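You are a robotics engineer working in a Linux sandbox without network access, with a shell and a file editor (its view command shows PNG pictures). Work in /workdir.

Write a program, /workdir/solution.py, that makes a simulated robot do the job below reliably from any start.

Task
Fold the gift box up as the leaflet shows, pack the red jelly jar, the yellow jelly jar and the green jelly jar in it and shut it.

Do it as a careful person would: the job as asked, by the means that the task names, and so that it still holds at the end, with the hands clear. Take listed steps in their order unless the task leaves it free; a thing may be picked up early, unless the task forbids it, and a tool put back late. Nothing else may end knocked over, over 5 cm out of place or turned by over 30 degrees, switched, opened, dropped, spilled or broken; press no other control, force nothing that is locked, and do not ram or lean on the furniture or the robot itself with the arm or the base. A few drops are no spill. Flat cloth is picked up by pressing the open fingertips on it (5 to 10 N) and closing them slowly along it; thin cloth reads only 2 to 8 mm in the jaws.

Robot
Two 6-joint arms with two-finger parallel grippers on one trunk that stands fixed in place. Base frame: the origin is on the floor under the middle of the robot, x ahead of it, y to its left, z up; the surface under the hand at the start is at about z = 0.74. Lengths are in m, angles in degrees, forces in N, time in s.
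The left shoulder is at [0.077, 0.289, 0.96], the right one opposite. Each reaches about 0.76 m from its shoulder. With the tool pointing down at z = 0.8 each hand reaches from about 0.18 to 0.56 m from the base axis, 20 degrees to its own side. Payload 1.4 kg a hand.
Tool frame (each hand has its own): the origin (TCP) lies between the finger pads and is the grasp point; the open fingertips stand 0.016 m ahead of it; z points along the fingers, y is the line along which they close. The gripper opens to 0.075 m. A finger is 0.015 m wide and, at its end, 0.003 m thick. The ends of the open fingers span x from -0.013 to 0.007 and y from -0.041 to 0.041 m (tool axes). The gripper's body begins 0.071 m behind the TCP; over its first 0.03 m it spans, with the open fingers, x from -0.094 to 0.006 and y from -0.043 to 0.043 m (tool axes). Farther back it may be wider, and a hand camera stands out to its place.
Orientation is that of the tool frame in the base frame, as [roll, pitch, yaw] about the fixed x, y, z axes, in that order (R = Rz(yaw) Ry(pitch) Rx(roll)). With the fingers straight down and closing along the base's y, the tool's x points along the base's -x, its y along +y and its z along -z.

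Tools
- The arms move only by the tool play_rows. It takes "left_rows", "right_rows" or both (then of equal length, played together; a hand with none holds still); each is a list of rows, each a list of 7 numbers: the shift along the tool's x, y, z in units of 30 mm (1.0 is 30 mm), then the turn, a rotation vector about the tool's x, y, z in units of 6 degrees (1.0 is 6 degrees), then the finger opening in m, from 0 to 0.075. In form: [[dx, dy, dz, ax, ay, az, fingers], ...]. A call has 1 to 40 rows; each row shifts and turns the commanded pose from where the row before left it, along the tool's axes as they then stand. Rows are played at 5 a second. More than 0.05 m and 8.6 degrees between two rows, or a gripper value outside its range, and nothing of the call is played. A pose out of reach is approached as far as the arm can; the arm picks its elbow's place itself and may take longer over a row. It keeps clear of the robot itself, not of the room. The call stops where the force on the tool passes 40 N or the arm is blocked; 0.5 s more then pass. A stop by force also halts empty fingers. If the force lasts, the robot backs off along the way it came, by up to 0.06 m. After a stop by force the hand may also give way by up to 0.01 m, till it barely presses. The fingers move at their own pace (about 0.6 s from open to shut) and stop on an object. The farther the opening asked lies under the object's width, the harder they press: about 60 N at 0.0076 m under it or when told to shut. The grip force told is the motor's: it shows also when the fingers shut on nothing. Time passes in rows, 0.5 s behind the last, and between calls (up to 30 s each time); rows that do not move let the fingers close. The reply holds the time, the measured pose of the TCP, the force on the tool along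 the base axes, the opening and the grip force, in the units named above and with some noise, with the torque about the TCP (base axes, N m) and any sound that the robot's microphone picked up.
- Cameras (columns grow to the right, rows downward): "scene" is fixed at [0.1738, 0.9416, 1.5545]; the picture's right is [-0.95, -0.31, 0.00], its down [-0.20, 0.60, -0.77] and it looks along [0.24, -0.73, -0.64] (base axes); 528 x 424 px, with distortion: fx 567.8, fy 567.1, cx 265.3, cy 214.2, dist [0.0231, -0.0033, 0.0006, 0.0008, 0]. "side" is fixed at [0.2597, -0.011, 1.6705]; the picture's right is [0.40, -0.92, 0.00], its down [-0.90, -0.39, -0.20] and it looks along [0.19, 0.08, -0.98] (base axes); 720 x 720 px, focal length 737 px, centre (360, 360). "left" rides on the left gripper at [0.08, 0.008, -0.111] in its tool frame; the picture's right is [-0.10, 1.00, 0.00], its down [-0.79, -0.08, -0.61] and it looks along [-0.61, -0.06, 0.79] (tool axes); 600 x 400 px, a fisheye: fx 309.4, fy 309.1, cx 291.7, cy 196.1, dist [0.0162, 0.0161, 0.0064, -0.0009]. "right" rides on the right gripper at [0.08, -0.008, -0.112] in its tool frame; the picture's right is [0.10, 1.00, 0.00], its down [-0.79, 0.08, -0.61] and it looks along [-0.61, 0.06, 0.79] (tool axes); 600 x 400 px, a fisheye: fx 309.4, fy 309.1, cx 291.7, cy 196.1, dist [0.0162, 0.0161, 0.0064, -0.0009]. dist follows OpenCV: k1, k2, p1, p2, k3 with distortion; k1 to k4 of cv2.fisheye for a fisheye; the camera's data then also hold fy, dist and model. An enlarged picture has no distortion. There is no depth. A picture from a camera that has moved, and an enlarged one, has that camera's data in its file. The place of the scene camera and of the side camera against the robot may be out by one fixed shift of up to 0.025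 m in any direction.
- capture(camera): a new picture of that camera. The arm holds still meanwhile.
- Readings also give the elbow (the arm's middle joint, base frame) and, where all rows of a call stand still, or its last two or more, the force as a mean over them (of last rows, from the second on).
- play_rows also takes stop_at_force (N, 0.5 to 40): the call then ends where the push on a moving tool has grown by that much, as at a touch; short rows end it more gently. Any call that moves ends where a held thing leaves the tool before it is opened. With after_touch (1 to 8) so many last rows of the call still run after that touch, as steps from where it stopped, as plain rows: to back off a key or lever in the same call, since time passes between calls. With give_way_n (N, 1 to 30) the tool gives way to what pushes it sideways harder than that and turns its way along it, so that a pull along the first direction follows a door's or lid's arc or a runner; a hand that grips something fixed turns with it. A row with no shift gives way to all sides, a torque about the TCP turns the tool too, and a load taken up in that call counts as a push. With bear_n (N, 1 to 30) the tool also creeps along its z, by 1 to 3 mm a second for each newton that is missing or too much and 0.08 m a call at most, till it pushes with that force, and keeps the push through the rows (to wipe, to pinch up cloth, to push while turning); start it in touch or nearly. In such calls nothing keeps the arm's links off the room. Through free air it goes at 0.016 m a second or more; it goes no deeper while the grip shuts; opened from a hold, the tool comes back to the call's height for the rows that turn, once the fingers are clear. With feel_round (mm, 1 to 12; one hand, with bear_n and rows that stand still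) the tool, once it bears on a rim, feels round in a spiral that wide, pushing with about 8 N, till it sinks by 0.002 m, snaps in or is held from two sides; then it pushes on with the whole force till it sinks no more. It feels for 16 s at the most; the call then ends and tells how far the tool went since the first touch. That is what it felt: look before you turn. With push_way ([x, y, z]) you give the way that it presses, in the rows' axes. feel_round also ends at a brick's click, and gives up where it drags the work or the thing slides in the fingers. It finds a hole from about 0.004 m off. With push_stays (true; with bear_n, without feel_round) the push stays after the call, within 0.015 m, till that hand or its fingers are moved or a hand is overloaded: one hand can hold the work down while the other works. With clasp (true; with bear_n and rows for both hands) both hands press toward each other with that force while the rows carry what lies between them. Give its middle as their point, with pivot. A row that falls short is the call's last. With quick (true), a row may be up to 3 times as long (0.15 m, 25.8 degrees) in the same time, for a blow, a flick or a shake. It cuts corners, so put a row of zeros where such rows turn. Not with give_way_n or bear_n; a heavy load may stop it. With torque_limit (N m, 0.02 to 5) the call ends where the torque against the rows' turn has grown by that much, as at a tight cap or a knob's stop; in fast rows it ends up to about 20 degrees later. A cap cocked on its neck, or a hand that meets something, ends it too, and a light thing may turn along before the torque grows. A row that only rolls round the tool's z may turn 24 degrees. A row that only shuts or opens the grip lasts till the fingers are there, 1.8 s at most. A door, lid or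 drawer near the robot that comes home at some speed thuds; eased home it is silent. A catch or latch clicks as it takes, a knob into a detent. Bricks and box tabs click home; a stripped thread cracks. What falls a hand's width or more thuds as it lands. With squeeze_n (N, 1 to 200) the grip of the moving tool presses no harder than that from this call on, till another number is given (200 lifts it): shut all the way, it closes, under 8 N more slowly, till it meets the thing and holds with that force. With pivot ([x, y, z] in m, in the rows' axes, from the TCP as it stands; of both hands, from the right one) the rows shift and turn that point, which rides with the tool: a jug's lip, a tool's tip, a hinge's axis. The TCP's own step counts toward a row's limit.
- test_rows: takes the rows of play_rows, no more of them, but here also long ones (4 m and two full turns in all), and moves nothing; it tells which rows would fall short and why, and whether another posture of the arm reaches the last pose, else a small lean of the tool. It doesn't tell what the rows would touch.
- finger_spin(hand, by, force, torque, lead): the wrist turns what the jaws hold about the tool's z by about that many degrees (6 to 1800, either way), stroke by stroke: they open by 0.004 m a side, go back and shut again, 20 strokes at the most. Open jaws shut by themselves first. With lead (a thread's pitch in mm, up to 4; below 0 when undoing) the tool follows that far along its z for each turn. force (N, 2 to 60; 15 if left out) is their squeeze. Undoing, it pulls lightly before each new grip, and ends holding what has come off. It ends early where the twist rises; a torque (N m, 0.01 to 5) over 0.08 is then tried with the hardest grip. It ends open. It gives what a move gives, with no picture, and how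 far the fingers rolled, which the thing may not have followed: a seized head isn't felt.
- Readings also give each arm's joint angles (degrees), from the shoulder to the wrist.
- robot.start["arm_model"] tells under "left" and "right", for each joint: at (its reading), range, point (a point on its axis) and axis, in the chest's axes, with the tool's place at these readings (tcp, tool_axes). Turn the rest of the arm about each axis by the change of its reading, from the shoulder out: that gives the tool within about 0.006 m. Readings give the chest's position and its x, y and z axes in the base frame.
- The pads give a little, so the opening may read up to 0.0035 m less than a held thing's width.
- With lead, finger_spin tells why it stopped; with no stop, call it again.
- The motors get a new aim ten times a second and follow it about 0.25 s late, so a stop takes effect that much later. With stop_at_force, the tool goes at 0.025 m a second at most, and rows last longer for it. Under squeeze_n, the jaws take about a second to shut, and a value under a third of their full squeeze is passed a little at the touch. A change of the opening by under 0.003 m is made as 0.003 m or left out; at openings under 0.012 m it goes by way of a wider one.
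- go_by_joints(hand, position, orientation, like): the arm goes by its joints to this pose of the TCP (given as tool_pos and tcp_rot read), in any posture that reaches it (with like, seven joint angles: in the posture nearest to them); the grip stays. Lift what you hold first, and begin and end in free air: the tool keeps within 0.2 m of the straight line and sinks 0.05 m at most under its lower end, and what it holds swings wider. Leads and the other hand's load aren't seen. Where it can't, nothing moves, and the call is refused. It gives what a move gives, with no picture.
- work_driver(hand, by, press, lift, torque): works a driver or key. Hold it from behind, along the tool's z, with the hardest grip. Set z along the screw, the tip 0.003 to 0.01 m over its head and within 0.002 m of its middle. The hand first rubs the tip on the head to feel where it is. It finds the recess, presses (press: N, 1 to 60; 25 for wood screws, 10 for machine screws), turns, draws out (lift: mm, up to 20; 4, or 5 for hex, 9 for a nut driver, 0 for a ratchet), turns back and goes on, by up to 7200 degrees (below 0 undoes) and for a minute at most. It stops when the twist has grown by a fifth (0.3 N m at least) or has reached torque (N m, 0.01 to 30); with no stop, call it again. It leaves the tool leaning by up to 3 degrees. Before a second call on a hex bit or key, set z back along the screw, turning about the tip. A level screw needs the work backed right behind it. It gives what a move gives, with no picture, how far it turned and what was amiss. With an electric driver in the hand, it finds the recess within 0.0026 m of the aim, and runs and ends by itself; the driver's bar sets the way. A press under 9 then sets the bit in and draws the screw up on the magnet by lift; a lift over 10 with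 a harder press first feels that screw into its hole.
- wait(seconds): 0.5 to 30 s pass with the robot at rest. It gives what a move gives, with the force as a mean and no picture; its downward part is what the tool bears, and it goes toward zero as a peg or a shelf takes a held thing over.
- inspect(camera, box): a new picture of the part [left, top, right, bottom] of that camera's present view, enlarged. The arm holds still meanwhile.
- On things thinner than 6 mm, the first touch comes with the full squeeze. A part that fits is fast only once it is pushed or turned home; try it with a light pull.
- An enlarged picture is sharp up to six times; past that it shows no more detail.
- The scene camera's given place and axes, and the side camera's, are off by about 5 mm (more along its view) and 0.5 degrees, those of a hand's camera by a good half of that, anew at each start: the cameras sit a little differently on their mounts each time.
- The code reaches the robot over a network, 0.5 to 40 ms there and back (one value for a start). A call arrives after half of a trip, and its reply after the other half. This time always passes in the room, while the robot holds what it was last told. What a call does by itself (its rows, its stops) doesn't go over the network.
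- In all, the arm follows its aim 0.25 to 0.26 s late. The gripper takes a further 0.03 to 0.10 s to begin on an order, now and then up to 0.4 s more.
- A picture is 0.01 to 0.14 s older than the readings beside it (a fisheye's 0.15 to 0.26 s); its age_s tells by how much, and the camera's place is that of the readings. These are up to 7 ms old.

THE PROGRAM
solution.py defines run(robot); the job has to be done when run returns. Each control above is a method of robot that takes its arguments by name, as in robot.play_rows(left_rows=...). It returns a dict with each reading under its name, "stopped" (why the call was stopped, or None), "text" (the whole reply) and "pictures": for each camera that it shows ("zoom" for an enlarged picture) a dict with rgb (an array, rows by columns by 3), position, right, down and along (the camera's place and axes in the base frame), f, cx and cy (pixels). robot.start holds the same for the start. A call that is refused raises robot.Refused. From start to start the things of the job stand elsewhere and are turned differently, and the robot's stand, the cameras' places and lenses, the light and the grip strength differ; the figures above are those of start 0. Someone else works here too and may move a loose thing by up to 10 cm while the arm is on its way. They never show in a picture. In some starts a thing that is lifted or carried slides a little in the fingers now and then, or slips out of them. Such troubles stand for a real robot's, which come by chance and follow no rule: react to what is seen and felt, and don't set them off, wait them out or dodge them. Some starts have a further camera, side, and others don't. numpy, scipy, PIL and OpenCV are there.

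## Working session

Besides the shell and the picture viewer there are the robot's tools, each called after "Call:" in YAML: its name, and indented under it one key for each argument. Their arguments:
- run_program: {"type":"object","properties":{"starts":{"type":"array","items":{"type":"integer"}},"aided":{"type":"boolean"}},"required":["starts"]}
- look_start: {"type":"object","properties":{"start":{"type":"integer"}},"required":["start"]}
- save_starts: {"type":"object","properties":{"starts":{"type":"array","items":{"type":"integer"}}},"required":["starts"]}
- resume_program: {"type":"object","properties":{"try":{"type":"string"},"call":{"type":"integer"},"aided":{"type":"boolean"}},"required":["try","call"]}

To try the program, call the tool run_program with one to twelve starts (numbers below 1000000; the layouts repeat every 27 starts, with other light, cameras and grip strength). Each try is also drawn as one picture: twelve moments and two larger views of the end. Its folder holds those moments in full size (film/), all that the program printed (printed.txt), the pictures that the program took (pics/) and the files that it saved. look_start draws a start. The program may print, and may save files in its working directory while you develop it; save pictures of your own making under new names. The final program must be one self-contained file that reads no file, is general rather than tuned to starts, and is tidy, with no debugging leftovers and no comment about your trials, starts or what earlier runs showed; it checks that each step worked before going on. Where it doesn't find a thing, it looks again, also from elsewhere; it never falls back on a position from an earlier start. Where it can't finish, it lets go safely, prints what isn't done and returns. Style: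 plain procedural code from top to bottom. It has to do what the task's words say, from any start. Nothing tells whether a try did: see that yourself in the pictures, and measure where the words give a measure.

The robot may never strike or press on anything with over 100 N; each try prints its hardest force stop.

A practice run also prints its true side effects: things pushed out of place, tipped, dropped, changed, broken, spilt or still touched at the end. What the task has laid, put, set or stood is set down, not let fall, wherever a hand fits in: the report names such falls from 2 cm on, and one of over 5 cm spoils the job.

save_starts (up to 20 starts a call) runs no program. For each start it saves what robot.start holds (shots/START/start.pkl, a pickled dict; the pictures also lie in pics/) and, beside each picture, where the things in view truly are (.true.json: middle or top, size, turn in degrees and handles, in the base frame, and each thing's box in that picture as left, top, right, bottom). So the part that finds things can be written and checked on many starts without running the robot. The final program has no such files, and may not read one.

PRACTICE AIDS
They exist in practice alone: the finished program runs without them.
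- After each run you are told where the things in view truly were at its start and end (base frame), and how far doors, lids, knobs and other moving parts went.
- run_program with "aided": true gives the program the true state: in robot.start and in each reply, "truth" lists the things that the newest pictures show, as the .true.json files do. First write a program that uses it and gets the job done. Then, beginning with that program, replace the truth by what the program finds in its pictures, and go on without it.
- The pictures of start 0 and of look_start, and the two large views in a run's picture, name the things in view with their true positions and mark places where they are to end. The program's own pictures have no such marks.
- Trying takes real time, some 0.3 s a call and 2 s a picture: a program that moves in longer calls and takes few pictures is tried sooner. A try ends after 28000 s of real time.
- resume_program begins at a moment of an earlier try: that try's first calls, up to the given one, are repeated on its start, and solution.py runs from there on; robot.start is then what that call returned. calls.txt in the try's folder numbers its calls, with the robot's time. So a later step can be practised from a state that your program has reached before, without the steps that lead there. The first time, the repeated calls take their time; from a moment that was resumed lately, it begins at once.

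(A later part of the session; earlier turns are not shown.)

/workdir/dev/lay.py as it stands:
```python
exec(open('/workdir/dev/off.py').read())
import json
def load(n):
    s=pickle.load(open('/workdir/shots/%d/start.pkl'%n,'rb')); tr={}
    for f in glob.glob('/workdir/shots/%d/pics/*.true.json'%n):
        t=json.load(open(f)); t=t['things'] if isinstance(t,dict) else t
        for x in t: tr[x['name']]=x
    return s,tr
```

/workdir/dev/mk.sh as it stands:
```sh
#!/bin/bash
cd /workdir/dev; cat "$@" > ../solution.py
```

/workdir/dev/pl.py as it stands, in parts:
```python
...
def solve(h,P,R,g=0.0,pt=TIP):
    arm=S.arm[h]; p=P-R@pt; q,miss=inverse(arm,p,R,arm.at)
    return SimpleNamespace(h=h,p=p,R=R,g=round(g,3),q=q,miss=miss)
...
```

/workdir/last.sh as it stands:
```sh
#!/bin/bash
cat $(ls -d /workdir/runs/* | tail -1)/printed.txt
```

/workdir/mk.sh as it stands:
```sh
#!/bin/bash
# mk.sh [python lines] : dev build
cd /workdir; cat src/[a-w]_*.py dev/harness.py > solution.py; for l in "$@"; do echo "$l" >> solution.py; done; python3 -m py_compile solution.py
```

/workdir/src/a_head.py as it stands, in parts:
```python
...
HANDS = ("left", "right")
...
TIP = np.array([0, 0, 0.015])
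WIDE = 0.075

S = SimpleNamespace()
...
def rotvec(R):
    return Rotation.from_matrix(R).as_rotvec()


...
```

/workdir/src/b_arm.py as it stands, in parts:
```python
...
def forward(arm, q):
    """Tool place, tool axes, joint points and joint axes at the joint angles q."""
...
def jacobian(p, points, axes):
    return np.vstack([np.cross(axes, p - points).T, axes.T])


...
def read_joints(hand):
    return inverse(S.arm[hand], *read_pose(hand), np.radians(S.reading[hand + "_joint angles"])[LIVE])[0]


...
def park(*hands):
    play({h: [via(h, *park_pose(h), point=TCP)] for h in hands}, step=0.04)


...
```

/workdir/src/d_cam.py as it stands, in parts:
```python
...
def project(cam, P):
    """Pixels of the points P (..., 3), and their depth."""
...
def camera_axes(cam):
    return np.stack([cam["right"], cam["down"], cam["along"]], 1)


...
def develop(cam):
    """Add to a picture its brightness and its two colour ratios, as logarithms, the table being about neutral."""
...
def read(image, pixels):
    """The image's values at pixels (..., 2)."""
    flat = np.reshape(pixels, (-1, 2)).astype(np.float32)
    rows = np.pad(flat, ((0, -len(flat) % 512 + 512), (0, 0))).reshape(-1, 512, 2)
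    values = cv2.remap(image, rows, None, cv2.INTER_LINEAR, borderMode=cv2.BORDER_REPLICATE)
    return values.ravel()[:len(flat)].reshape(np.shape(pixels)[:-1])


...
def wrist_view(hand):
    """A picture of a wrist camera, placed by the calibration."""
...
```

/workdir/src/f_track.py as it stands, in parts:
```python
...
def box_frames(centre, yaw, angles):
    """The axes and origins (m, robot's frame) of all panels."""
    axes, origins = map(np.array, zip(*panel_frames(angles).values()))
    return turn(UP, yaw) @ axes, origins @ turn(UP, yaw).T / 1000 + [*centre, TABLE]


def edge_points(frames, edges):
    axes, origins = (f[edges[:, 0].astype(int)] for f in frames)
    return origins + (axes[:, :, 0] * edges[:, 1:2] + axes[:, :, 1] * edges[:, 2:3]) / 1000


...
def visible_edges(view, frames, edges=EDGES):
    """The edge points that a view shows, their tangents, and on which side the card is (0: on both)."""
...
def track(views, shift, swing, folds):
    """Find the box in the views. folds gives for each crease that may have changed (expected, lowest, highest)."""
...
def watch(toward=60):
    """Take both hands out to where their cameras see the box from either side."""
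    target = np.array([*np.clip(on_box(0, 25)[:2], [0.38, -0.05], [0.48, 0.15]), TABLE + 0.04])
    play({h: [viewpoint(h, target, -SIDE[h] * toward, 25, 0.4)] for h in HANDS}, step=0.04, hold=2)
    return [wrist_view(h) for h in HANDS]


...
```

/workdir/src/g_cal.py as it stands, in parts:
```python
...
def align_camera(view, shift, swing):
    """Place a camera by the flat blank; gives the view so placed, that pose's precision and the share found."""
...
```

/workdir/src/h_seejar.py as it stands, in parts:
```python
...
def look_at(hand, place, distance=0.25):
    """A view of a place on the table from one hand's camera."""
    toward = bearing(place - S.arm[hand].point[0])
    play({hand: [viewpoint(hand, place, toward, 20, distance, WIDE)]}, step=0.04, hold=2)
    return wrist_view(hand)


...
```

```bash
cd /workdir; ./last.sh | head -60; cat dev/sheet.py; ls runs/056_start19 runs/056_start19/pics | head -60; tail -5 runs/056_start19/calls.txt | cut -c1-300
```

```text
resumed 055_start19_87 94.5_384.6_186.5_989.0_378.2_-115.5_986.9 94.5_384.7_186.5_989.0_378.2_-115.4_986.8
#11 jar yellow 0.45 seen None true [ 0.63  -0.326  0.761] err None 0
#16 lay_out  | c [491.  38.] -83.8 | err [-0.6 -0.3] 0.1  sh 0.69
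      @102 t107
#17 shift_blank  | c [406.  72.] -85.7 | err [-0.6  0.5] 0.2  sh 0.57
      @113 t123
#18 turn_blank  | c [394.  49.] -32.9 | err [-2.6  1.3] 0.2  sh 0.50
      @129 t144
#19 turn_blank  | c [399.  37.] -11.2 | err [0.4 0.6] 0.4  sh 0.20
      @146 t165
#20 turn_blank  | c [413.  40.] -1.9 | err [-1.7  0. ] -0.0  sh 0.45
      @160 t182
      @161 t183
#21 crimp tuck=13 | c [412.  44.] -2.2 | err [-0.8  0.1] 0.2  sh 0.43
      @174 t208
   ! 175 raise_walls:1503/crimp:957/hover:271 ['left hand out of reach, approached as far as the arm can: row 10 (row 10: the arm would meet the other arm; short by 0.014 m and 2.0 degrees)', 'the left forearm leant on something, up to 4 N']
   ! 176 raise_walls:1503/crimp:957/hover:272 ['left hand out of reach, approached as far as the arm can: row 1 (row 1: the arm would meet the other arm; short by 0.023 m and 1.0 degrees)']
Trying again, as a move was cut short (out of reach).
   ! 178 raise_walls:1503/let_go:1464/withdraw:251 ['left hand out of reach, approached as far as the arm can: row 1 (row 1: the arm would meet the other arm; short by 0.03 m and 0.0 degrees)']
NOT DONE: a move was cut short (out of reach) ['until', 'let_go', 'withdraw', 'play', 'play']
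   ! 179 let_go:1463 ['left hand out of reach, approached as far as the arm can: row 1 (row 1: the arm would meet the other arm; short by 0.004 m and 1.0 degrees)']
   ! 180 let_go:1464/withdraw:251 ['left hand out of reach, approached as far as the arm can: row 1 (row 1: the arm would meet the other arm; short by 0.031 m and 0.0 degrees)']
Traceback (most recent call last):
  File "solution.py", line 1473, in until
    step()
    ~~~~^^
  File "solution.py", line 1503, in <lambda>
    until(lambda: angle["front"] > 9, lambda: crimp("left", "front", -40, -51, -108.3),
                                              ~~~~~^^^^^^^^^^^^^^^^^^^^^^^^^^^^^^^^^^^
  File "solution.py", line 957, in crimp
    hover({hand: (place, R, inner)}, gap)
    ~~~~~^^^^^^^^^^^^^^^^^^^^^^^^^^^^^^^^
  File "solution.py", line 272, in hover
    play({h: [via(h, p + (height / 2) * UP, R, gap, point=point), aim(h, p + 0.005 * UP, R, gap, point=point)]
    ~~~~^^^^^^^^^^^^^^^^^^^^^^^^^^^^^^^^^^^^^^^^^^^^^^^^^^^^^^^^^^^^^^^^^^^^^^^^^^^^^^^^^^^^^^^^^^^^^^^^^^^^^^
  File "solution.py", line 1630, in play
    _play(paths,**k)
    ~~~~~^^^^^^^^^^^
  File "solution.py", line 209, in play
    raise Trouble("a move was cut short (%s)" % (S.reading["stopped"] or "out of reach"))
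<run_path>.Trouble: a move was cut short (out of reach)

During handling of the above exception, another exception occurred:

Traceback (most recent call last):
  File "solution.py", line 1668, in run
    globals()[STAGES[S.stage]]()
    ~~~~~~~~~~~~~~~~~~~~~~~~~~^^
  File "solution.py", line 1503, in raise_walls
    until(lambda: angle["front"] > 9, lambda: crimp("left", "front", -40, -51, -108.3),
    ~~~~~^^^^^^^^^^^^^^^^^^^^^^^^^^^^^^^^^^^^^^^^^^^^^^^^^^^^^^^^^^^^^^^^^^^^^^^^^^^^^^
  File "solution.py", line 1476, in until
    let_go()
    ~~~~~~^^
  File "solution.py", line 1464, in let_go
    withdraw(hand, 0.1, 0.03 * UP)
import sys,glob,cv2,numpy as np,os
d=sorted(glob.glob('/workdir/runs/*'),key=os.path.getmtime)[-1] if len(sys.argv)<2 or sys.argv[1]=='-' else glob.glob('/workdir/runs/'+sys.argv[1]+'*')[0]
fs=sorted(glob.glob(d+'/v*.jpg'))
if len(sys.argv)>2 and sys.argv[2]!='-': fs=eval('[fs[i] for i in np.r_[%s] if i<len(fs)]'%sys.argv[2])
n=len(fs); cols=int(sys.argv[3]) if len(sys.argv)>3 else (2 if n<=4 else 3 if n<=9 else 4)
w=min(700,1400//cols); ims=[]
for f in fs:
    im=cv2.imread(f); s=w/max(im.shape[:2]); im=cv2.resize(im,None,fx=s,fy=s,interpolation=cv2.INTER_AREA)
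    im=(255*(np.clip(im/max(60,np.percentile(im,99.5)),0,1))**0.8).astype(np.uint8)
    cv2.putText(im,os.path.basename(f)[1:-4],(4,16),0,0.55,(0,255,255),1); ims.append(im)
h=max(i.shape[0] for i in ims); rows=(n+cols-1)//cols
o=np.zeros((rows*h,cols*w,3),np.uint8)
for k,im in enumerate(ims): o[k//cols*h:k//cols*h+im.shape[0],k%cols*w:k%cols*w+im.shape[1]]=im
cv2.imwrite('/tmp/s.jpg',o); print(d,n)
runs/056_start19:
calls.txt
film
film.png
pics
printed.txt
rec_009_jar.pkl
rec_010_jar.pkl
rec_011_jar.pkl
rec_012_jar.pkl
rec_013_jar.pkl
rec_014_jar.pkl
rec_015_jar.pkl
rec_016_box.pkl
rec_017_box.pkl
rec_018_box.pkl
rec_019_box.pkl
rec_020_box.pkl
rec_021_box.pkl
solution.py

runs/056_start19/pics:
105_scene.json
105_scene.png
107_right.json
107_right.png
108_scene.json
108_scene.png
110_right.json
110_right.png
112_right.json
112_right.png
113_scene.json
113_scene.png
115_right.json
115_right.png
117_left.json
117_left.png
118_right.json
118_right.png
130_left.json
130_left.png
131_right.json
131_right.png
149_left.json
149_left.png
150_right.json
150_right.png
169_left.json
169_left.png
170_right.json
170_right.png
185_left.json
185_left.png
186_right.json
186_right.png
200_left.json
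200_left.png
201_right.json
201_right.png
176 211.1 s play_rows
177 212.4 s play_rows
178 213.2 s play_rows
179 213.9 s play_rows
180 214.7 s play_rows
```

```bash
cd /workdir; cat dev/off.py; python3 - <<'E'
p='src/f_track.py'; s=open(p).read()
s=s.replace("""    return [wrist_view(h) for h in HANDS]
""","""    views = [wrist_view(h) for h in HANDS]
    park(*HANDS)
    return views
""")
open(p,'w').write(s)
E
cat > dev/rec.py <<'E'
exec(open('/workdir/dev/lay.py').read())
def unpack(v):
    v=dict(v); v['rgb']=cv2.imdecode(v.pop('png'),1); return develop(v)
def rec(path):
    d=pickle.load(open(path,'rb')); d['views']=[unpack(v) for v in d['views']]; return d
def find(run,n): return glob.glob('/workdir/runs/%s*/rec_%03d_*.pkl'%(run,n))[0]
def setstate(st): S.centre=np.array(st['centre']).copy(); S.yaw=st['yaw']; S.angle=dict(st['angle'])
def draw(view,states,scale=1.0,gain=True):
    im=view['rgb'][...,::-1].astype(np.float32); im=(255*np.clip(im/max(60,np.percentile(im,99.5)),0,1)**0.8).astype(np.uint8)
    im=cv2.resize(im,None,fx=scale,fy=scale,interpolation=cv2.INTER_CUBIC)
    for st,col in states:
        fr=box_frames(st['centre'],st['yaw'],st['angle']); e,t,s=visible_edges(view,fr)
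        px,z=project(view,edge_points(fr,e))
        for (u,v),sd in zip(px,s):
            if abs(u)<5000 and abs(v)<5000: cv2.circle(im,(int((u+.5)*scale),int((v+.5)*scale)),1,col if sd else (col[0]//2+100,col[1]//2,col[2]//2+100),-1)
    return im
def now(): return dict(centre=S.centre.copy(),yaw=S.yaw,angle=dict(S.angle))
E
cat > dev/vr.py <<'E'
exec(open('/workdir/dev/rec.py').read())
import sys
rows=[]
for a in sys.argv[2:]:
    d=rec(find(sys.argv[1],int(a)))
    st=[]
    if 'prior' in d:
        setstate(d['prior']); sh=track(d['views'],*d['args']); st=[(now(),(0,255,0))]; print(a,d['who'],'share %.2f'%sh)
    ims=[draw(v,st,1.15) for v in d['views']]
    row=np.hstack([cv2.resize(i,(690,460)) for i in ims]+[np.zeros((460,690,3),np.uint8)]*(2-len(ims)))
    cv2.putText(row,a,(4,20),0,0.7,(0,255,255),2); rows.append(row)
cv2.imwrite('/tmp/s.jpg',np.vstack(rows))
E
python3 dev/vr.py 056 19 21
```

```text
import glob
for f in sorted(glob.glob('/workdir/src/[a-x]_*.py')): exec(compile(open(f).read(),f,'exec'))
19 turn_blank share 0.20
21 crimp share 0.43
```

View /tmp/s.jpg

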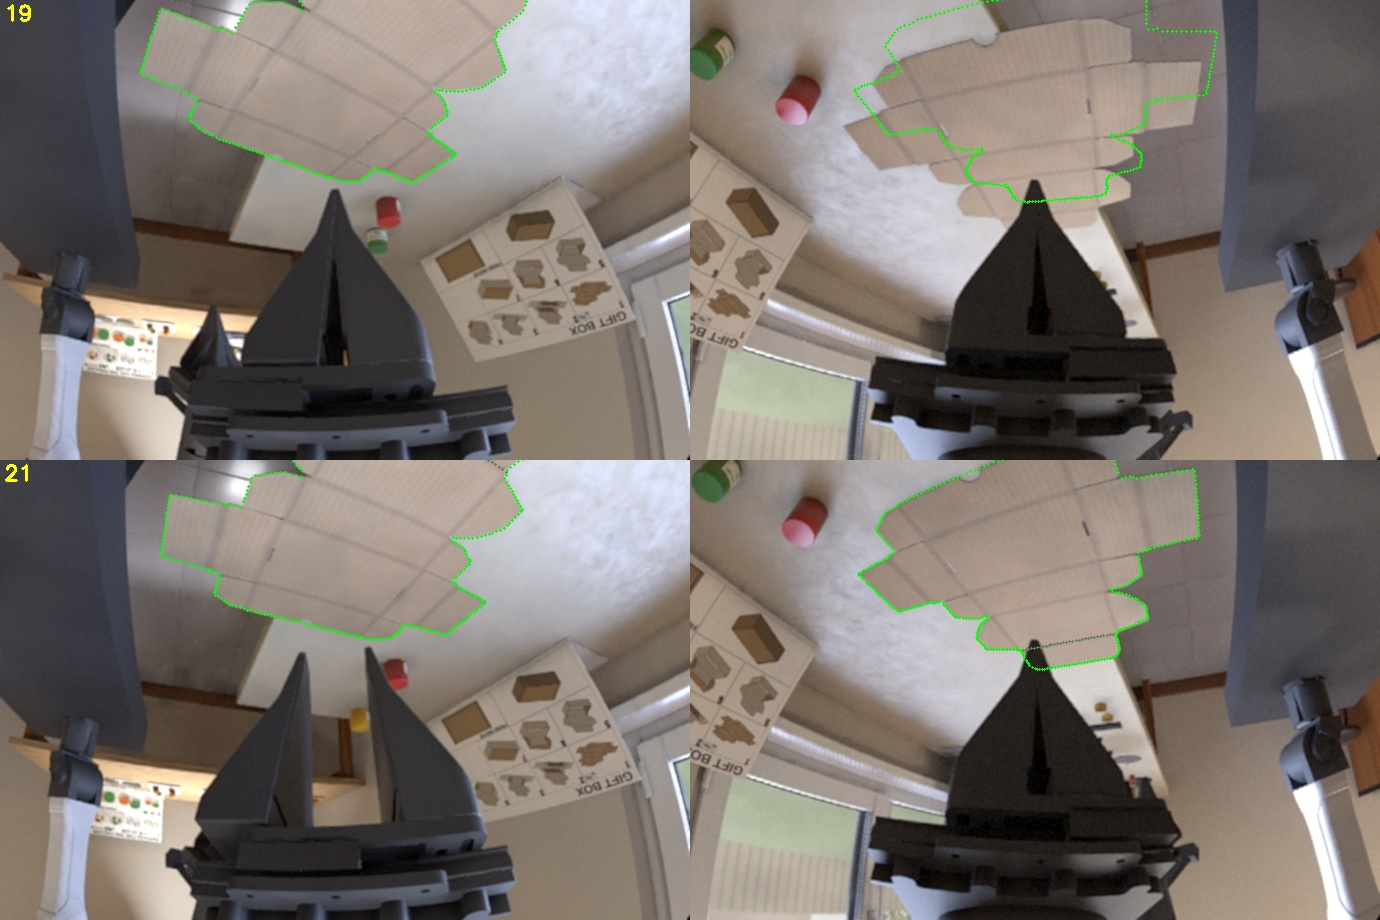

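```bash
cd /workdir; cat > /tmp/a.py <<'E'
exec(open('/workdir/dev/rec.py').read())
np.set_printoptions(precision=3,suppress=True,linewidth=170)
for n in (17,18,19,20,21):
    d=rec(find('056',n))
    for v in d['views']: print(n,v['position'],np.degrees(v['q']),v['seat'][0],np.degrees(rotvec(v['seat'][1])),v.get('age_s'))
E
python3 /tmp/a.py; sed -n 140,147p runs/056_start19/calls.txt; ls -la runs/056_start19/pics | tail -22; cat runs/056_start19/pics/170_right.json
```

```text
17 [0.276 0.339 1.054] [  9.19   -6.778 108.408  66.098  69.315 -49.273] [ 0.081  0.007 -0.112] [-28.472 -31.515  91.764] 0.25
17 [ 0.276 -0.177  1.062] [ 40.179   5.58   96.895  56.896  83.113 -17.416] [ 0.08  -0.007 -0.112] [-30.517 -27.696  81.101] 0.238
18 [0.27  0.326 1.055] [ 12.356  -8.114 109.366  64.841  70.32  -45.73 ] [ 0.081  0.007 -0.112] [-28.458 -31.444  91.737] 0.229
18 [ 0.268 -0.193  1.057] [ 38.981   1.846 101.922  55.861  82.353 -19.212] [ 0.08  -0.007 -0.112] [-30.494 -27.748  81.029] 0.241
19 [0.279 0.322 1.051] [ 12.626  -5.949 108.197  63.795  70.057 -45.388] [ 0.081  0.007 -0.113] [-28.484 -31.4    91.794] 0.241
19 [ 0.279 -0.199  1.059] [ 36.985   3.129 100.108  56.866  81.675 -21.04 ] [ 0.08  -0.007 -0.112] [-30.5   -27.686  81.092] 0.219
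20 [0.279 0.322 1.051] [ 12.65   -5.757 108.228  63.863  70.205 -45.444] [ 0.081  0.007 -0.113] [-28.525 -31.394  91.797] 0.246
20 [ 0.28  -0.197  1.06 ] [ 37.154   3.725  99.318  57.042  81.724 -21.159] [ 0.08  -0.007 -0.112] [-30.476 -27.757  81.078] 0.224
21 [0.272 0.321 1.051] [ 13.323  -7.557 109.625  64.194  70.292 -45.627] [ 0.081  0.007 -0.112] [-28.494 -31.492  91.767] 0.25
21 [ 0.272 -0.196  1.059] [ 37.879   2.409 100.955  56.457  81.827 -19.891] [ 0.08  -0.006 -0.112] [-30.447 -27.728  81.091] 0.251
140 158.0 s play_rows
141 159.6 s play_rows
142 160.7 s play_rows
143 163.5 s play_rows
144 163.5 s capture
145 163.5 s capture
146 165.0 s wait
147 167.6 s play_rows
-rw-r--r-- 1 agent agent    276 Jan  1  1970 118_right.json
-rw-r--r-- 1 agent agent 304923 Jan  1  1970 118_right.png
-rw-r--r-- 1 agent agent    275 Jan  1  1970 130_left.json
-rw-r--r-- 1 agent agent 266365 Jan  1  1970 130_left.png
-rw-r--r-- 1 agent agent    276 Jan  1  1970 131_right.json
-rw-r--r-- 1 agent agent 306277 Jan  1  1970 131_right.png
-rw-r--r-- 1 agent agent    273 Jan  1  1970 149_left.json
-rw-r--r-- 1 agent agent 262890 Jan  1  1970 149_left.png
-rw-r--r-- 1 agent agent    274 Jan  1  1970 150_right.json
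-rw-r--r-- 1 agent agent 308196 Jan  1  1970 150_right.png
-rw-r--r-- 1 agent agent    274 Jan  1  1970 169_left.json
-rw-r--r-- 1 agent agent 263614 Jan  1  1970 169_left.png
-rw-r--r-- 1 agent agent    275 Jan  1  1970 170_right.json
-rw-r--r-- 1 agent agent 305661 Jan  1  1970 170_right.png
-rw-r--r-- 1 agent agent    275 Jan  1  1970 185_left.json
-rw-r--r-- 1 agent agent 264037 Jan  1  1970 185_left.png
-rw-r--r-- 1 agent agent    275 Jan  1  1970 186_right.json
-rw-r--r-- 1 agent agent 306158 Jan  1  1970 186_right.png
-rw-r--r-- 1 agent agent    274 Jan  1  1970 200_left.json
-rw-r--r-- 1 agent agent 259913 Jan  1  1970 200_left.png
-rw-r--r-- 1 agent agent    274 Jan  1  1970 201_right.json
-rw-r--r-- 1 agent agent 306748 Jan  1  1970 201_right.png
{"position": [0.2662, -0.1985, 1.0601], "right": [-0.9037, 0.4269, -0.0313], "down": [0.1949, 0.4757, 0.8577], "along": [0.381, 0.7691, -0.5132], "f": 309.4, "cx": 291.7, "cy": 196.1, "fy": 309.1, "dist": [0.0162, 0.0161, 0.0064, -0.0009], "model": "fisheye", "age_s": 0.219}
```

```bash
cd /workdir; cat > /tmp/a.py <<'E'
exec(open('/workdir/dev/rec.py').read())
np.set_printoptions(precision=3,suppress=True,linewidth=170)
st=pickle.load(open('state/056_start19_146.pkl','rb')); vars(S).update(st)
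for n in (17,18,19,20):
    d=rec(find('056',n)); setstate(d['true'])
    for h,v in zip(HANDS,d['views']):
        w,p,sh=align_camera(v,0.08,15)
        w,p,sh=align_camera(w,0.02,5)
        dx=np.r_[w['position']-v['position'],rotvec(camera_axes(w)@camera_axes(v).T)]
        arm=S.arm[h]; p,R,pts,axes=forward(arm,v['q']+arm.offset); J=jacobian(v['position'],pts,axes)
        print(n,h,'%.2f'%sh,dx[:3]*1000,np.degrees(dx[3:]),'dq',np.degrees(np.linalg.solve(J,dx)))
E
python3 /tmp/a.py
```

```text
17 left 0.58 [ 0.472  0.958 -1.435] [-0.201 -0.298 -0.253] dq [-0.235 -0.195  0.397 -0.38  -0.277 -0.455]
17 right 0.58 [ 2.061 -4.009 -4.078] [ 0.544 -0.116  0.124] dq [-0.84  -0.5    1.315 -1.136 -0.708 -0.749]
18 left 0.53 [ 0.452 -2.325 -0.55 ] [ 0.141 -0.311 -0.131] dq [ 0.602 -0.056  0.204 -0.548  0.337  0.408]
18 right 0.49 [-1.02   2.974  6.869] [-0.678  0.307 -0.558] dq [ 0.507  0.711 -2.082  1.892  0.74   0.849]
19 left 0.45 [-2.657 -3.846  2.466] [ 0.477 -0.404 -0.007] dq [ 1.162 -0.646  0.155 -0.108  0.875  0.985]
19 right 0.37 [-28.487   2.865  -1.344] [-3.93   2.3   -1.929] dq [ 3.551 -1.816  3.519  1.7    3.817  4.391]
20 left 0.47 [-3.407 -5.052  2.94 ] [ 0.557 -0.349  0.314] dq [ 1.404 -0.657  0.101 -0.141  1.1    1.536]
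20 right 0.46 [1.235 2.839 1.941] [-0.366  0.042 -0.424] dq [ 0.252  0.804 -1.188  0.544  0.515  0.523]
```

```bash
cd /workdir; cat > /tmp/a.py <<'E'
exec(open('/workdir/dev/rec.py').read())
np.set_printoptions(precision=3,suppress=True,linewidth=170)
for n,c in ((17,113),(18,129),(19,146),(20,160)):
    st=pickle.load(open('state/056_start19_%d.pkl'%c,'rb')); vars(S).update(st)
    d=rec(find('056',n))
    for h,v in zip(HANDS,d['views']):
        print(n,h,np.degrees(read_joints(h)-v['q']),np.degrees(v['q']-S.arm[h].goal[:6]))
E
python3 /tmp/a.py; sed -n 125,147p runs/056_start19/calls.txt | tr '\n' ';'
```

```text
17 left [ 0.004 -0.023  0.043 -0.021  0.001  0.004] [-0.068  0.393 -0.783  1.146 -0.094 -0.562]
17 right [-0.    -0.001  0.023 -0.023 -0.    -0.   ] [-0.047  0.254 -0.605 -0.09  -0.39  -0.081]
18 left [ 0.     0.001 -0.024  0.023  0.     0.   ] [-0.26   0.138 -0.841  0.903 -0.075 -0.407]
18 right [ 0.042  0.004 -0.164  0.026  0.076  0.057] [-0.015 -0.494  1.239 -1.098 -0.658 -0.736]
19 left [-0.    -0.001  0.023 -0.023 -0.    -0.   ] [-0.212 -0.325  0.27   0.273 -0.405 -0.287]
19 right [-0.069  0.022 -0.286 -0.046 -0.038 -0.021] [-0.198 -0.791  1.132 -0.493 -0.619 -0.877]
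20 left [0. 0. 0. 0. 0. 0.] [-0.188 -0.134  0.301  0.341 -0.257 -0.343]
20 right [ 0.011 -0.018  0.019 -0.003  0.004  0.01 ] [-0.028 -0.194  0.338 -0.313 -0.569 -0.996]
125 140.2 s play_rows;126 143.0 s play_rows;127 143.0 s capture;128 143.0 s capture;129 144.5 s wait;130 147.1 s play_rows;131 148.5 s play_rows;132 149.4 s play_rows;133 150.1 s play_rows;134 151.0 s play_rows;135 151.8 s play_rows;136 152.5 s play_rows;137 155.2 s play_rows;138 156.3 s play_rows;139 157.2 s play_rows;140 158.0 s play_rows;141 159.6 s play_rows;142 160.7 s play_rows;143 163.5 s play_rows;144 163.5 s capture;145 163.5 s capture;146 165.0 s wait;147 167.6 s play_rows;
```

```bash
cd /workdir; cat > solution.py <<'E'
import numpy as np, cv2
def run(robot):
    print(robot.start['clock'], robot.start['right_tool_pos'], robot.start['right_tcp_rot'])
    ims=[]
    for i in range(5):
        r=robot.capture(camera='right'); c=r['pictures']['right']; ims.append(c['rgb'].astype(float))
        print(r.get('clock'),c['position'],c['along'],c.get('age_s'))
        if i>=2: r=robot.wait(seconds=0.5); print(r['clock'],r['right_tool_pos'],r['right_tcp_rot'])
    print([round(np.abs(a-ims[-1]).mean(),1) for a in ims])
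E
```

```text
(no output)
```

Call:
resume_program:
  try: "056_start19"
  call: 143

```text
start 19: the program ran to its end; ended at 167 s after 8 calls; force stops 0; side effects: none; picture: runs/057_start19/film.png
truly, at the start (base frame, m): gift box middle [0.478, 0.036, 0.741], turned -84.0 degrees; red jelly jar middle [0.467, -0.251, 0.761], turned 82.0 degrees; gift box inside top [0.482, 0.036, 0.742], turned -84.0 degrees; yellow jelly jar middle [0.615, -0.329, 0.761], turned 88.0 degrees; green jelly jar middle [0.62, -0.232, 0.761], turned -156.0 degrees; gift box front wall middle [0.399, 0.027, 0.741], turned to 0.0 degrees (shut 90.0, open 0.0); gift box left front ear middle [0.389, 0.138, 0.741], turned to -0.0 degrees (shut 90.0, open 0.0); gift box right inner wall middle [0.497, -0.145, 0.741], turned to -0.0 degrees (shut 90.0, open 0.0); gift box right front ear middle [0.411, -0.083, 0.741], turned to -0.0 degrees (shut 90.0, open 0.0); gift box right wall top middle [0.493, -0.115, 0.741], turned to -0.0 degrees (shut 90.0, open 0.0); gift box right outer wall middle [0.49, -0.084, 0.741], turned to -0.0 degrees (shut 90.0, open 0.0); gift box left outer wall middle [0.466, 0.155, 0.741], turned to -0.0 degrees (shut 90.0, open 0.0); gift box left wall top middle [0.462, 0.186, 0.741], turned to -0.0 degrees (shut 90.0, open 0.0); gift box left inner wall middle [0.459, 0.216, 0.741], turned to -0.0 degrees (shut 90.0, open 0.0); gift box right back ear middle [0.567, -0.066, 0.741], turned to 0.0 degrees (shut 90.0, open 0.0); gift box back wall middle [0.558, 0.044, 0.741], turned to -0.0 degrees (shut 90.0, open 0.0)
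truly, at the end (base frame, m): gift box middle [0.386, 0.035, 0.741], turned -11.0 degrees; red jelly jar middle [0.578, -0.122, 0.761], turned 94.0 degrees; gift box inside top [0.387, 0.039, 0.742], turned -11.0 degrees; yellow jelly jar middle [0.615, -0.329, 0.761], turned 88.0 degrees; green jelly jar middle [0.62, -0.232, 0.761], turned -156.0 degrees; gift box left lid wing middle [0.316, 0.213, 0.741], turned to 1.0 degrees (shut 90.0, open 0.0); gift box front wall middle [0.371, -0.043, 0.741], turned to 0.3 degrees (shut 90.0, open 0.0); gift box left back ear middle [0.293, 0.134, 0.741], turned to 1.0 degrees (shut 90.0, open 0.0); gift box left front ear middle [0.262, -0.02, 0.741], turned to 0.0 degrees (shut 90.0, open 0.0); gift box lid middle [0.418, 0.191, 0.741], turned to 0.0 degrees (shut 90.0, open 0.0); gift box tuck flap middle [0.433, 0.265, 0.741], turned to 0.5 degrees (shut 90.0, open 0.0); gift box back wall middle [0.402, 0.114, 0.741], turned to -0.0 degrees (shut 90.0, open 0.0); gift box left outer wall middle [0.269, 0.059, 0.741], turned to -0.6 degrees (shut 90.0, open 0.0); gift box right front ear middle [0.479, -0.063, 0.741], turned to 0.3 degrees (shut 90.0, open 0.0); gift box left wall top middle [0.238, 0.065, 0.74], turned to 0.0 degrees (shut 90.0, open 0.0); gift box left inner wall middle [0.208, 0.071, 0.74], turned to 0.0 degrees (shut 90.0, open 0.0)
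truly, parts that move: gift box front wall turns from 90 (shut) to 0 (open) degrees: 0 at the start, 0 to 0.4 on the way, 0.3 at the end; gift box left front ear turns from 90 (shut) to 0 (open) degrees: -0 at the start, -0 to -0 on the way, 0 at the end; gift box right inner wall turns from 90 (shut) to 0 (open) degrees: -0 at the start, -0 to -0 on the way, -0 at the end; gift box right front ear turns from 90 (shut) to 0 (open) degrees: -0 at the start, -0 to 0.3 on the way, 0.3 at the end; gift box right wall top turns from 90 (shut) to 0 (open) degrees: -0 at the start, -0 to -0 on the way, -0 at the end; gift box right outer wall turns from 90 (shut) to 0 (open) degrees: -0 at the start, -0 to 0.1 on the way, 0 at the end; gift box left outer wall turns from 90 (shut) to 0 (open) degrees: -0 at the start, -0.6 to -0 on the way, -0.6 at the end; gift box left wall top turns from 90 (shut) to 0 (open) degrees: -0 at the start, -0 to -0 on the way, 0 at the end
163.5 [0.3186, -0.0953, 0.985] [179.7, 21.5, -120.6]
None [ 0.266  -0.1989  1.0602] [ 0.381   0.769  -0.5132] 0.245
None [ 0.266  -0.1989  1.0602] [ 0.3809  0.769  -0.5134] 0.219
None [ 0.266  -0.1989  1.0602] [ 0.3809  0.769  -0.5134] 0.249
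164.6 [0.3198, -0.0943, 0.9868] [179.8, 21.8, -120.6]
None [ 0.2667 -0.198   1.0611] [ 0.383   0.771  -0.5088] 0.247
165.6 [0.3198, -0.0942, 0.9869] [179.8, 21.8, -120.6]
None [ 0.2668 -0.1979  1.0611] [ 0.3831  0.7711 -0.5086] 0.246
166.6 [0.3198, -0.0942, 0.987] [179.8, 21.8, -120.5]
[np.float64(16.1), np.float64(15.4), np.float64(15.6), np.float64(5.4), np.float64(0.0)]
```

```bash
cd /workdir; grep -n "hold=2)" src/*.py | cut -c1-170; sed -i 's/step=0.04, hold=2)/step=0.04, hold=SETTLE)/' src/*.py; sed -i 's/^WIDE = 0.075/WIDE = 0.075\nSETTLE = 5/' src/a_head.py; grep -n SETTLE src/*.py | cut -c1-100; ./mk.sh
```

```text
src/f_track.py:126:    play({h: [viewpoint(h, target, -SIDE[h] * toward, 25, 0.4)] for h in HANDS}, step=0.04, hold=2)
src/g_cal.py:70:        play({hand: [np.r_[q, 0.0]]}, step=0.04, hold=2)
src/h_seejar.py:60:    play({hand: [viewpoint(hand, place, toward, 20, distance, WIDE)]}, step=0.04, hold=2)
src/l_walls.py:24:    grip(hand, WIDE, hold=2)
src/m_sides.py:95:        play({hand: [aim(hand, on_box(x, y, z), R, 0, -newtons * UP)]}, step=0.004, hold=2)
src/n_jars.py:51:        play({hand: [via(hand, guess + GRASP - 0.06 * R[:, 2] + 0.04 * UP, R, JAR_GAP, point=TCP)]}, step=0.04, hold=2)
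src/o_lid.py:77:    play({"right": [on_tuck(35, 114, 10, 0.043, 4), on_tuck(37, 114, 11, 0.038, 2)]}, step=0.004, hold=2)
src/a_head.py:21:SETTLE = 5
src/f_track.py:126:    play({h: [viewpoint(h, target, -SIDE[h] * toward, 25, 0.4)] for h in HANDS}, 
src/g_cal.py:70:        play({hand: [np.r_[q, 0.0]]}, step=0.04, hold=SETTLE)
src/h_seejar.py:60:    play({hand: [viewpoint(hand, place, toward, 20, distance, WIDE)]}, step=0.04,
src/n_jars.py:51:        play({hand: [via(hand, guess + GRASP - 0.06 * R[:, 2] + 0.04 * UP, R, JAR_G
```

Call:
resume_program:
  try: "056_start19"
  call: 161
  aided: true

```text
start 19: the program ran to its end; ended at 419 s after 130 calls; force stops 0; side effects: none; picture: runs/058_start19/film.png
truly, at the start (base frame, m): gift box middle [0.478, 0.036, 0.741], turned -84.0 degrees; red jelly jar middle [0.467, -0.251, 0.761], turned 82.0 degrees; gift box inside top [0.482, 0.036, 0.742], turned -84.0 degrees; yellow jelly jar middle [0.615, -0.329, 0.761], turned 88.0 degrees; green jelly jar middle [0.62, -0.232, 0.761], turned -156.0 degrees; gift box front wall middle [0.399, 0.027, 0.741], turned to 0.0 degrees (shut 90.0, open 0.0); gift box left front ear middle [0.389, 0.138, 0.741], turned to -0.0 degrees (shut 90.0, open 0.0); gift box right inner wall middle [0.497, -0.145, 0.741], turned to -0.0 degrees (shut 90.0, open 0.0); gift box right front ear middle [0.411, -0.083, 0.741], turned to -0.0 degrees (shut 90.0, open 0.0); gift box right wall top middle [0.493, -0.115, 0.741], turned to -0.0 degrees (shut 90.0, open 0.0); gift box right outer wall middle [0.49, -0.084, 0.741], turned to -0.0 degrees (shut 90.0, open 0.0); gift box left outer wall middle [0.466, 0.155, 0.741], turned to -0.0 degrees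 (shut 90.0, open 0.0); gift box left wall top middle [0.462, 0.186, 0.741], turned to -0.0 degrees (shut 90.0, open 0.0); gift box left inner wall middle [0.459, 0.216, 0.741], turned to -0.0 degrees (shut 90.0, open 0.0); gift box right back ear middle [0.567, -0.066, 0.741], turned to 0.0 degrees (shut 90.0, open 0.0); gift box back wall middle [0.558, 0.044, 0.741], turned to -0.0 degrees (shut 90.0, open 0.0)
truly, at the end (base frame, m): gift box middle [0.487, 0.248, 0.741], turned 1.0 degrees; red jelly jar middle [0.578, -0.122, 0.761], turned 94.0 degrees; gift box inside top [0.487, 0.252, 0.742], turned 1.0 degrees; yellow jelly jar middle [0.615, -0.329, 0.761], turned 88.0 degrees; green jelly jar middle [0.62, -0.232, 0.761], turned -156.0 degrees; gift box left lid wing middle [0.382, 0.31, 0.849], turned to 0.9 degrees (shut 90.0, open 0.0); gift box tuck flap middle [0.486, 0.313, 0.923], turned to 15.0 degrees (shut 90.0, open 0.0); gift box left back ear middle [0.379, 0.313, 0.767], turned to -31.9 degrees (shut 90.0, open 0.0); gift box lid middle [0.486, 0.311, 0.848], turned to 0.5 degrees (shut 90.0, open 0.0); gift box left inner wall middle [0.305, 0.246, 0.741], turned to -0.0 degrees (shut 90.0, open 0.0); gift box left wall top middle [0.336, 0.246, 0.741], turned to -0.0 degrees (shut 90.0, open 0.0); gift box left outer wall middle [0.367, 0.246, 0.741], turned to 0.0 degrees (shut 90.0, open 0.0); gift box back wall middle [0.486, 0.302, 0.77], turned to 83.1 degrees (shut 90.0, open 0.0); gift box left front ear middle [0.377, 0.175, 0.759], turned to 0.1 degrees (shut 90.0, open 0.0); gift box right lid wing middle [0.59, 0.312, 0.849], turned to 0.6 degrees (shut 90.0, open 0.0); gift box front wall middle [0.488, 0.175, 0.76], turned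 to 41.8 degrees (shut 90.0, open 0.0)
truly, parts that move: gift box front wall turns from 90 (shut) to 0 (open) degrees: 0 at the start, 0 to 59.7 on the way, 41.8 at the end; gift box left front ear turns from 90 (shut) to 0 (open) degrees: -0 at the start, -0 to 0.1 on the way, 0.1 at the end; gift box right inner wall turns from 90 (shut) to 0 (open) degrees: -0 at the start, -0 to -0 on the way, -0 at the end; gift box right front ear turns from 90 (shut) to 0 (open) degrees: -0 at the start, -0 to 0.3 on the way, 0.2 at the end; gift box right wall top turns from 90 (shut) to 0 (open) degrees: -0 at the start, -0 to -0 on the way, 0 at the end; gift box right outer wall turns from 90 (shut) to 0 (open) degrees: -0 at the start, -0 to 0.2 on the way, 0.1 at the end; gift box left outer wall turns from 90 (shut) to 0 (open) degrees: -0 at the start, -2.1 to 0.7 on the way, 0 at the end; gift box left wall top turns from 90 (shut) to 0 (open) degrees: -0 at the start, -0 to -0 on the way, -0 at the end
resumed 056_start19_161 182.9_320.2_213.8_986.8_320.1_-92.9_986.1 182.9_320.2_213.7_986.8_320.0_-92.9_985.8
#21 crimp tuck=11 | c [412.  44.] -2.2 | err [-1.  -0.2] 0.1  sh 0.44
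      @175 t210
#22 crimp fr=13 | c [412.  48.] -2.6 | err [-2.2 -1.8] 0.0  sh 0.33
      @188 t237
#23 raise_back bk=97 tuck=15 bkE-=-32 | c [413.  53.] -1.3 | err [ 2.1 -1.4] 0.0 bkE+-32 sh 0.50
      @216 t289
#24 raise_front  | c [495. 227.] 1.9 | err [ -94.2 -188.1] -14.3 fr-10 bk-7 frE--4 sh 0.05
    FIXED POSE
      @242 t335
#25 raise_front fr=11 bk=93 | c [501. 258.] 0.8 | err [0.8 0.4] 0.3 fr-3 sh 0.47
      @268 t383
Trying again, as the right hand cannot reach [0.457 0.234 0.782].
#26 until fr=42 bk=83 | c [499. 250.] 1.0 | err [ 0.1 17.9] 0.9 fr-34 bk+5 tuck-7 bkE-+8 sh 0.27
    FIXED POSE
      @290 t418
NOT DONE: the front wall does not stand ['run', 'raise_walls', 'until']
{'fr': 42, 'bk': 83, 'lid': 0, 'tuck': 15, 'frE+': 0, 'bkE+': 0, 'wing+': 1, 'outer+': 0, 'top+': 0, 'inner+': 0, 'frE-': 0, 'bkE-': -32, 'wing-': 1, 'outer-': 0, 'top-': 0, 'inner-': 0}
cpu 7 real 133
```

View /workdir/runs/058_start19/film.png

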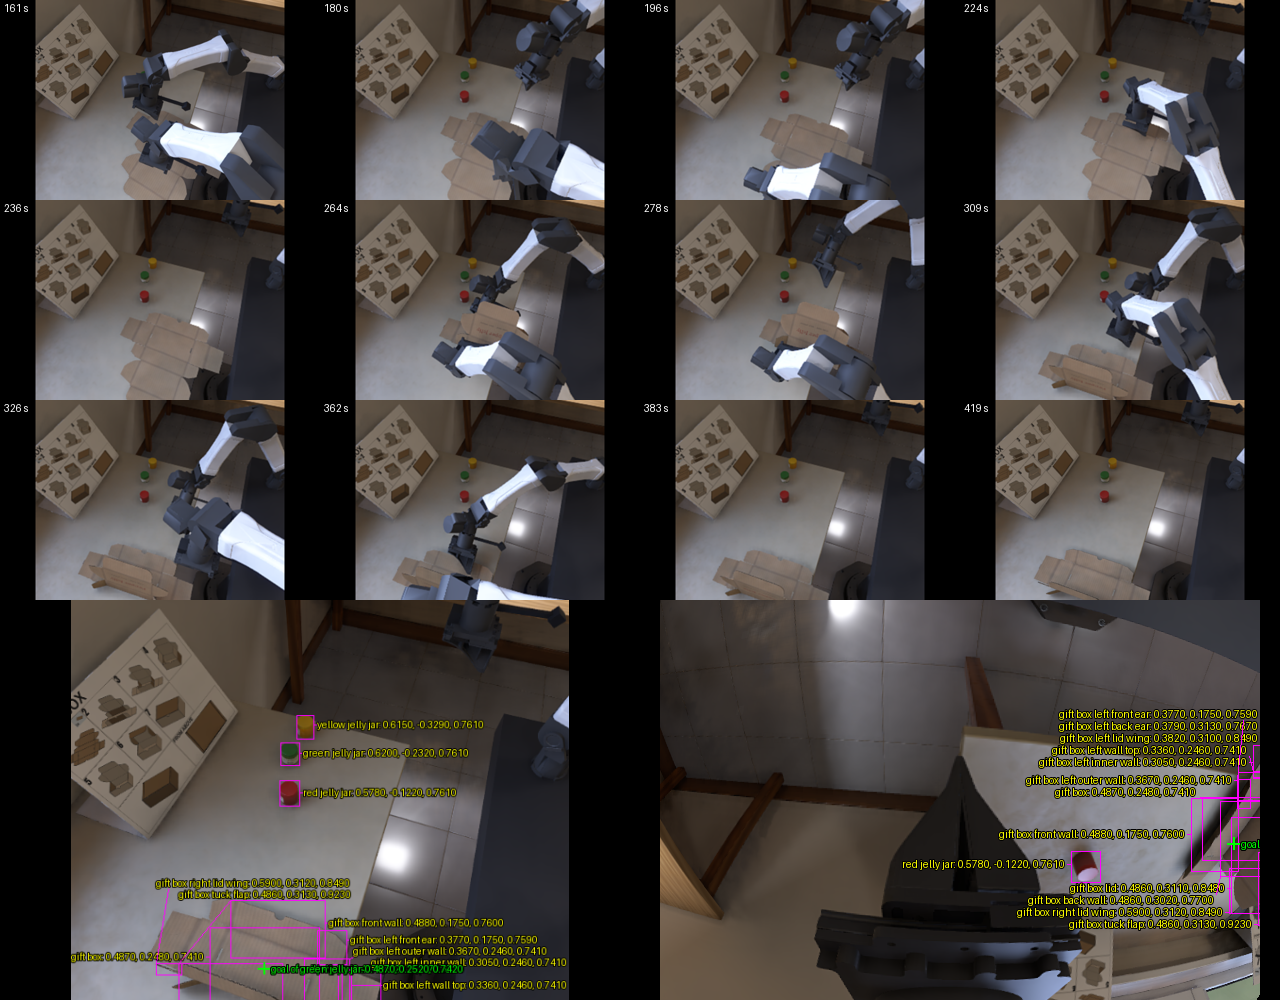

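```bash
cd /workdir; python3 dev/vr.py 058 22 23; ls old; grep -n "def raise_front" -A32 old/*.py | cut -d- -f3- | head -90
```

```text
22 crimp share 0.33
23 raise_back share 0.50
a_head.py
b_arm.py
c_blank.py
d_cam.py
e_cal0.py
g_slide.py
h_fold.py
x_dev.py
```

View /tmp/s.jpg

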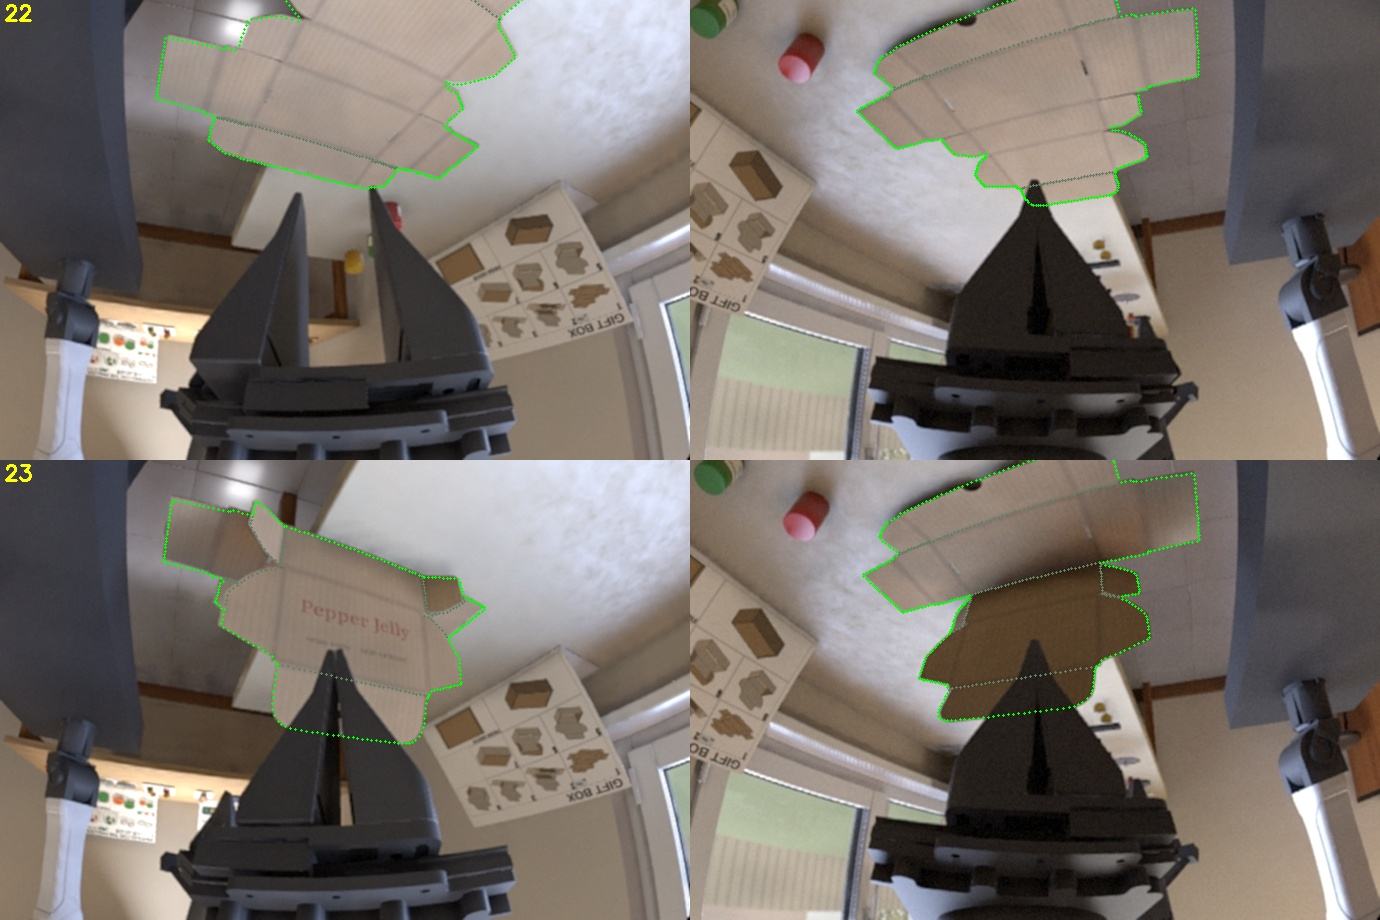

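```bash
cd /workdir; grep -n "^def " old/h_fold.py | tr '\n' ' '; sed -n '/^def overbend/,/^def hold_front/p' old/h_fold.py | head -110; ls shots/19/pics
```

```text
3:def crimp(hand, crease, outward, width, roll): 25:def hold_down(hand, x, y, R, newtons): 34:def let_go(hand, held): 42:def pushing(hand, R, panel, x, y, angles, newtons, along=0.0): 000_left.json
000_left.png
000_left.true.json
000_right.json
000_right.png
000_right.true.json
000_scene.json
000_scene.png
000_scene.true.json
000_side.json
000_side.png
000_side.true.json
```

```bash
cd /workdir; grep -ln "def raise_back\|def raise_front\|def overbend" dev/*.py runs/05[0-4]*/solution.py; sed -n '/^def sweep/,/^def hold_front/p' dev/lib2.py | head -90
```

```text
dev/lib2.py
dev/t6.py
runs/050_start19/solution.py
runs/051_start19/solution.py
runs/052_start19/solution.py
runs/053_start19/solution.py
runs/054_start19/solution.py
```

```bash
cd /workdir; grep -n "^def " dev/lib2.py | tr '\n' ' '; sed -n '/^def raise_back/,/^def grip_front\|^def hold_front/p' dev/lib2.py | head -70; sed -n '/^def overbend/,/^def /p' dev/lib2.py
```

```text
1:def arc(hand,R,wall,x,pairs,F=0,along=0): 4:def get_under(hand,R,x,y): 8:def overbend(hand,R,wall,x,top=158): 15:def stance(hand,a,t,s): 18:def hold_front(hand): 22:def carry(centre,yaw): 29:def fold_ear(hand,wall,top=163): 41:def release(): 43:def nudge_back(hand,top=97): 50:def tilted_hold(e,deg): 53:def roll_over(hand,y=-24): 70:def clinch(hand,y=-24): 80:def lid_back(hand,low=-50): def overbend(hand,R,wall,x,top=158):
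    A=lambda *a,**k:{hand:arc(hand,R,wall,x,*a,**k)}
    play(A([(132,48),(140,46)],2.5,3),step=0.008)
    play(A([(top,45)],11,7),step=0.008); st(hand,'top'); T('top')
    play(A([(140,39),(130,36),(120,33)],2,3),step=0.01)
    play(A([(105,30),(90,28),(70,28)],0.5,1),step=0.012)
    p,_=goal_pose(hand); move(hand,p-0.1*R[:,2]); T('out')
def stance(hand,a,t,s):
```

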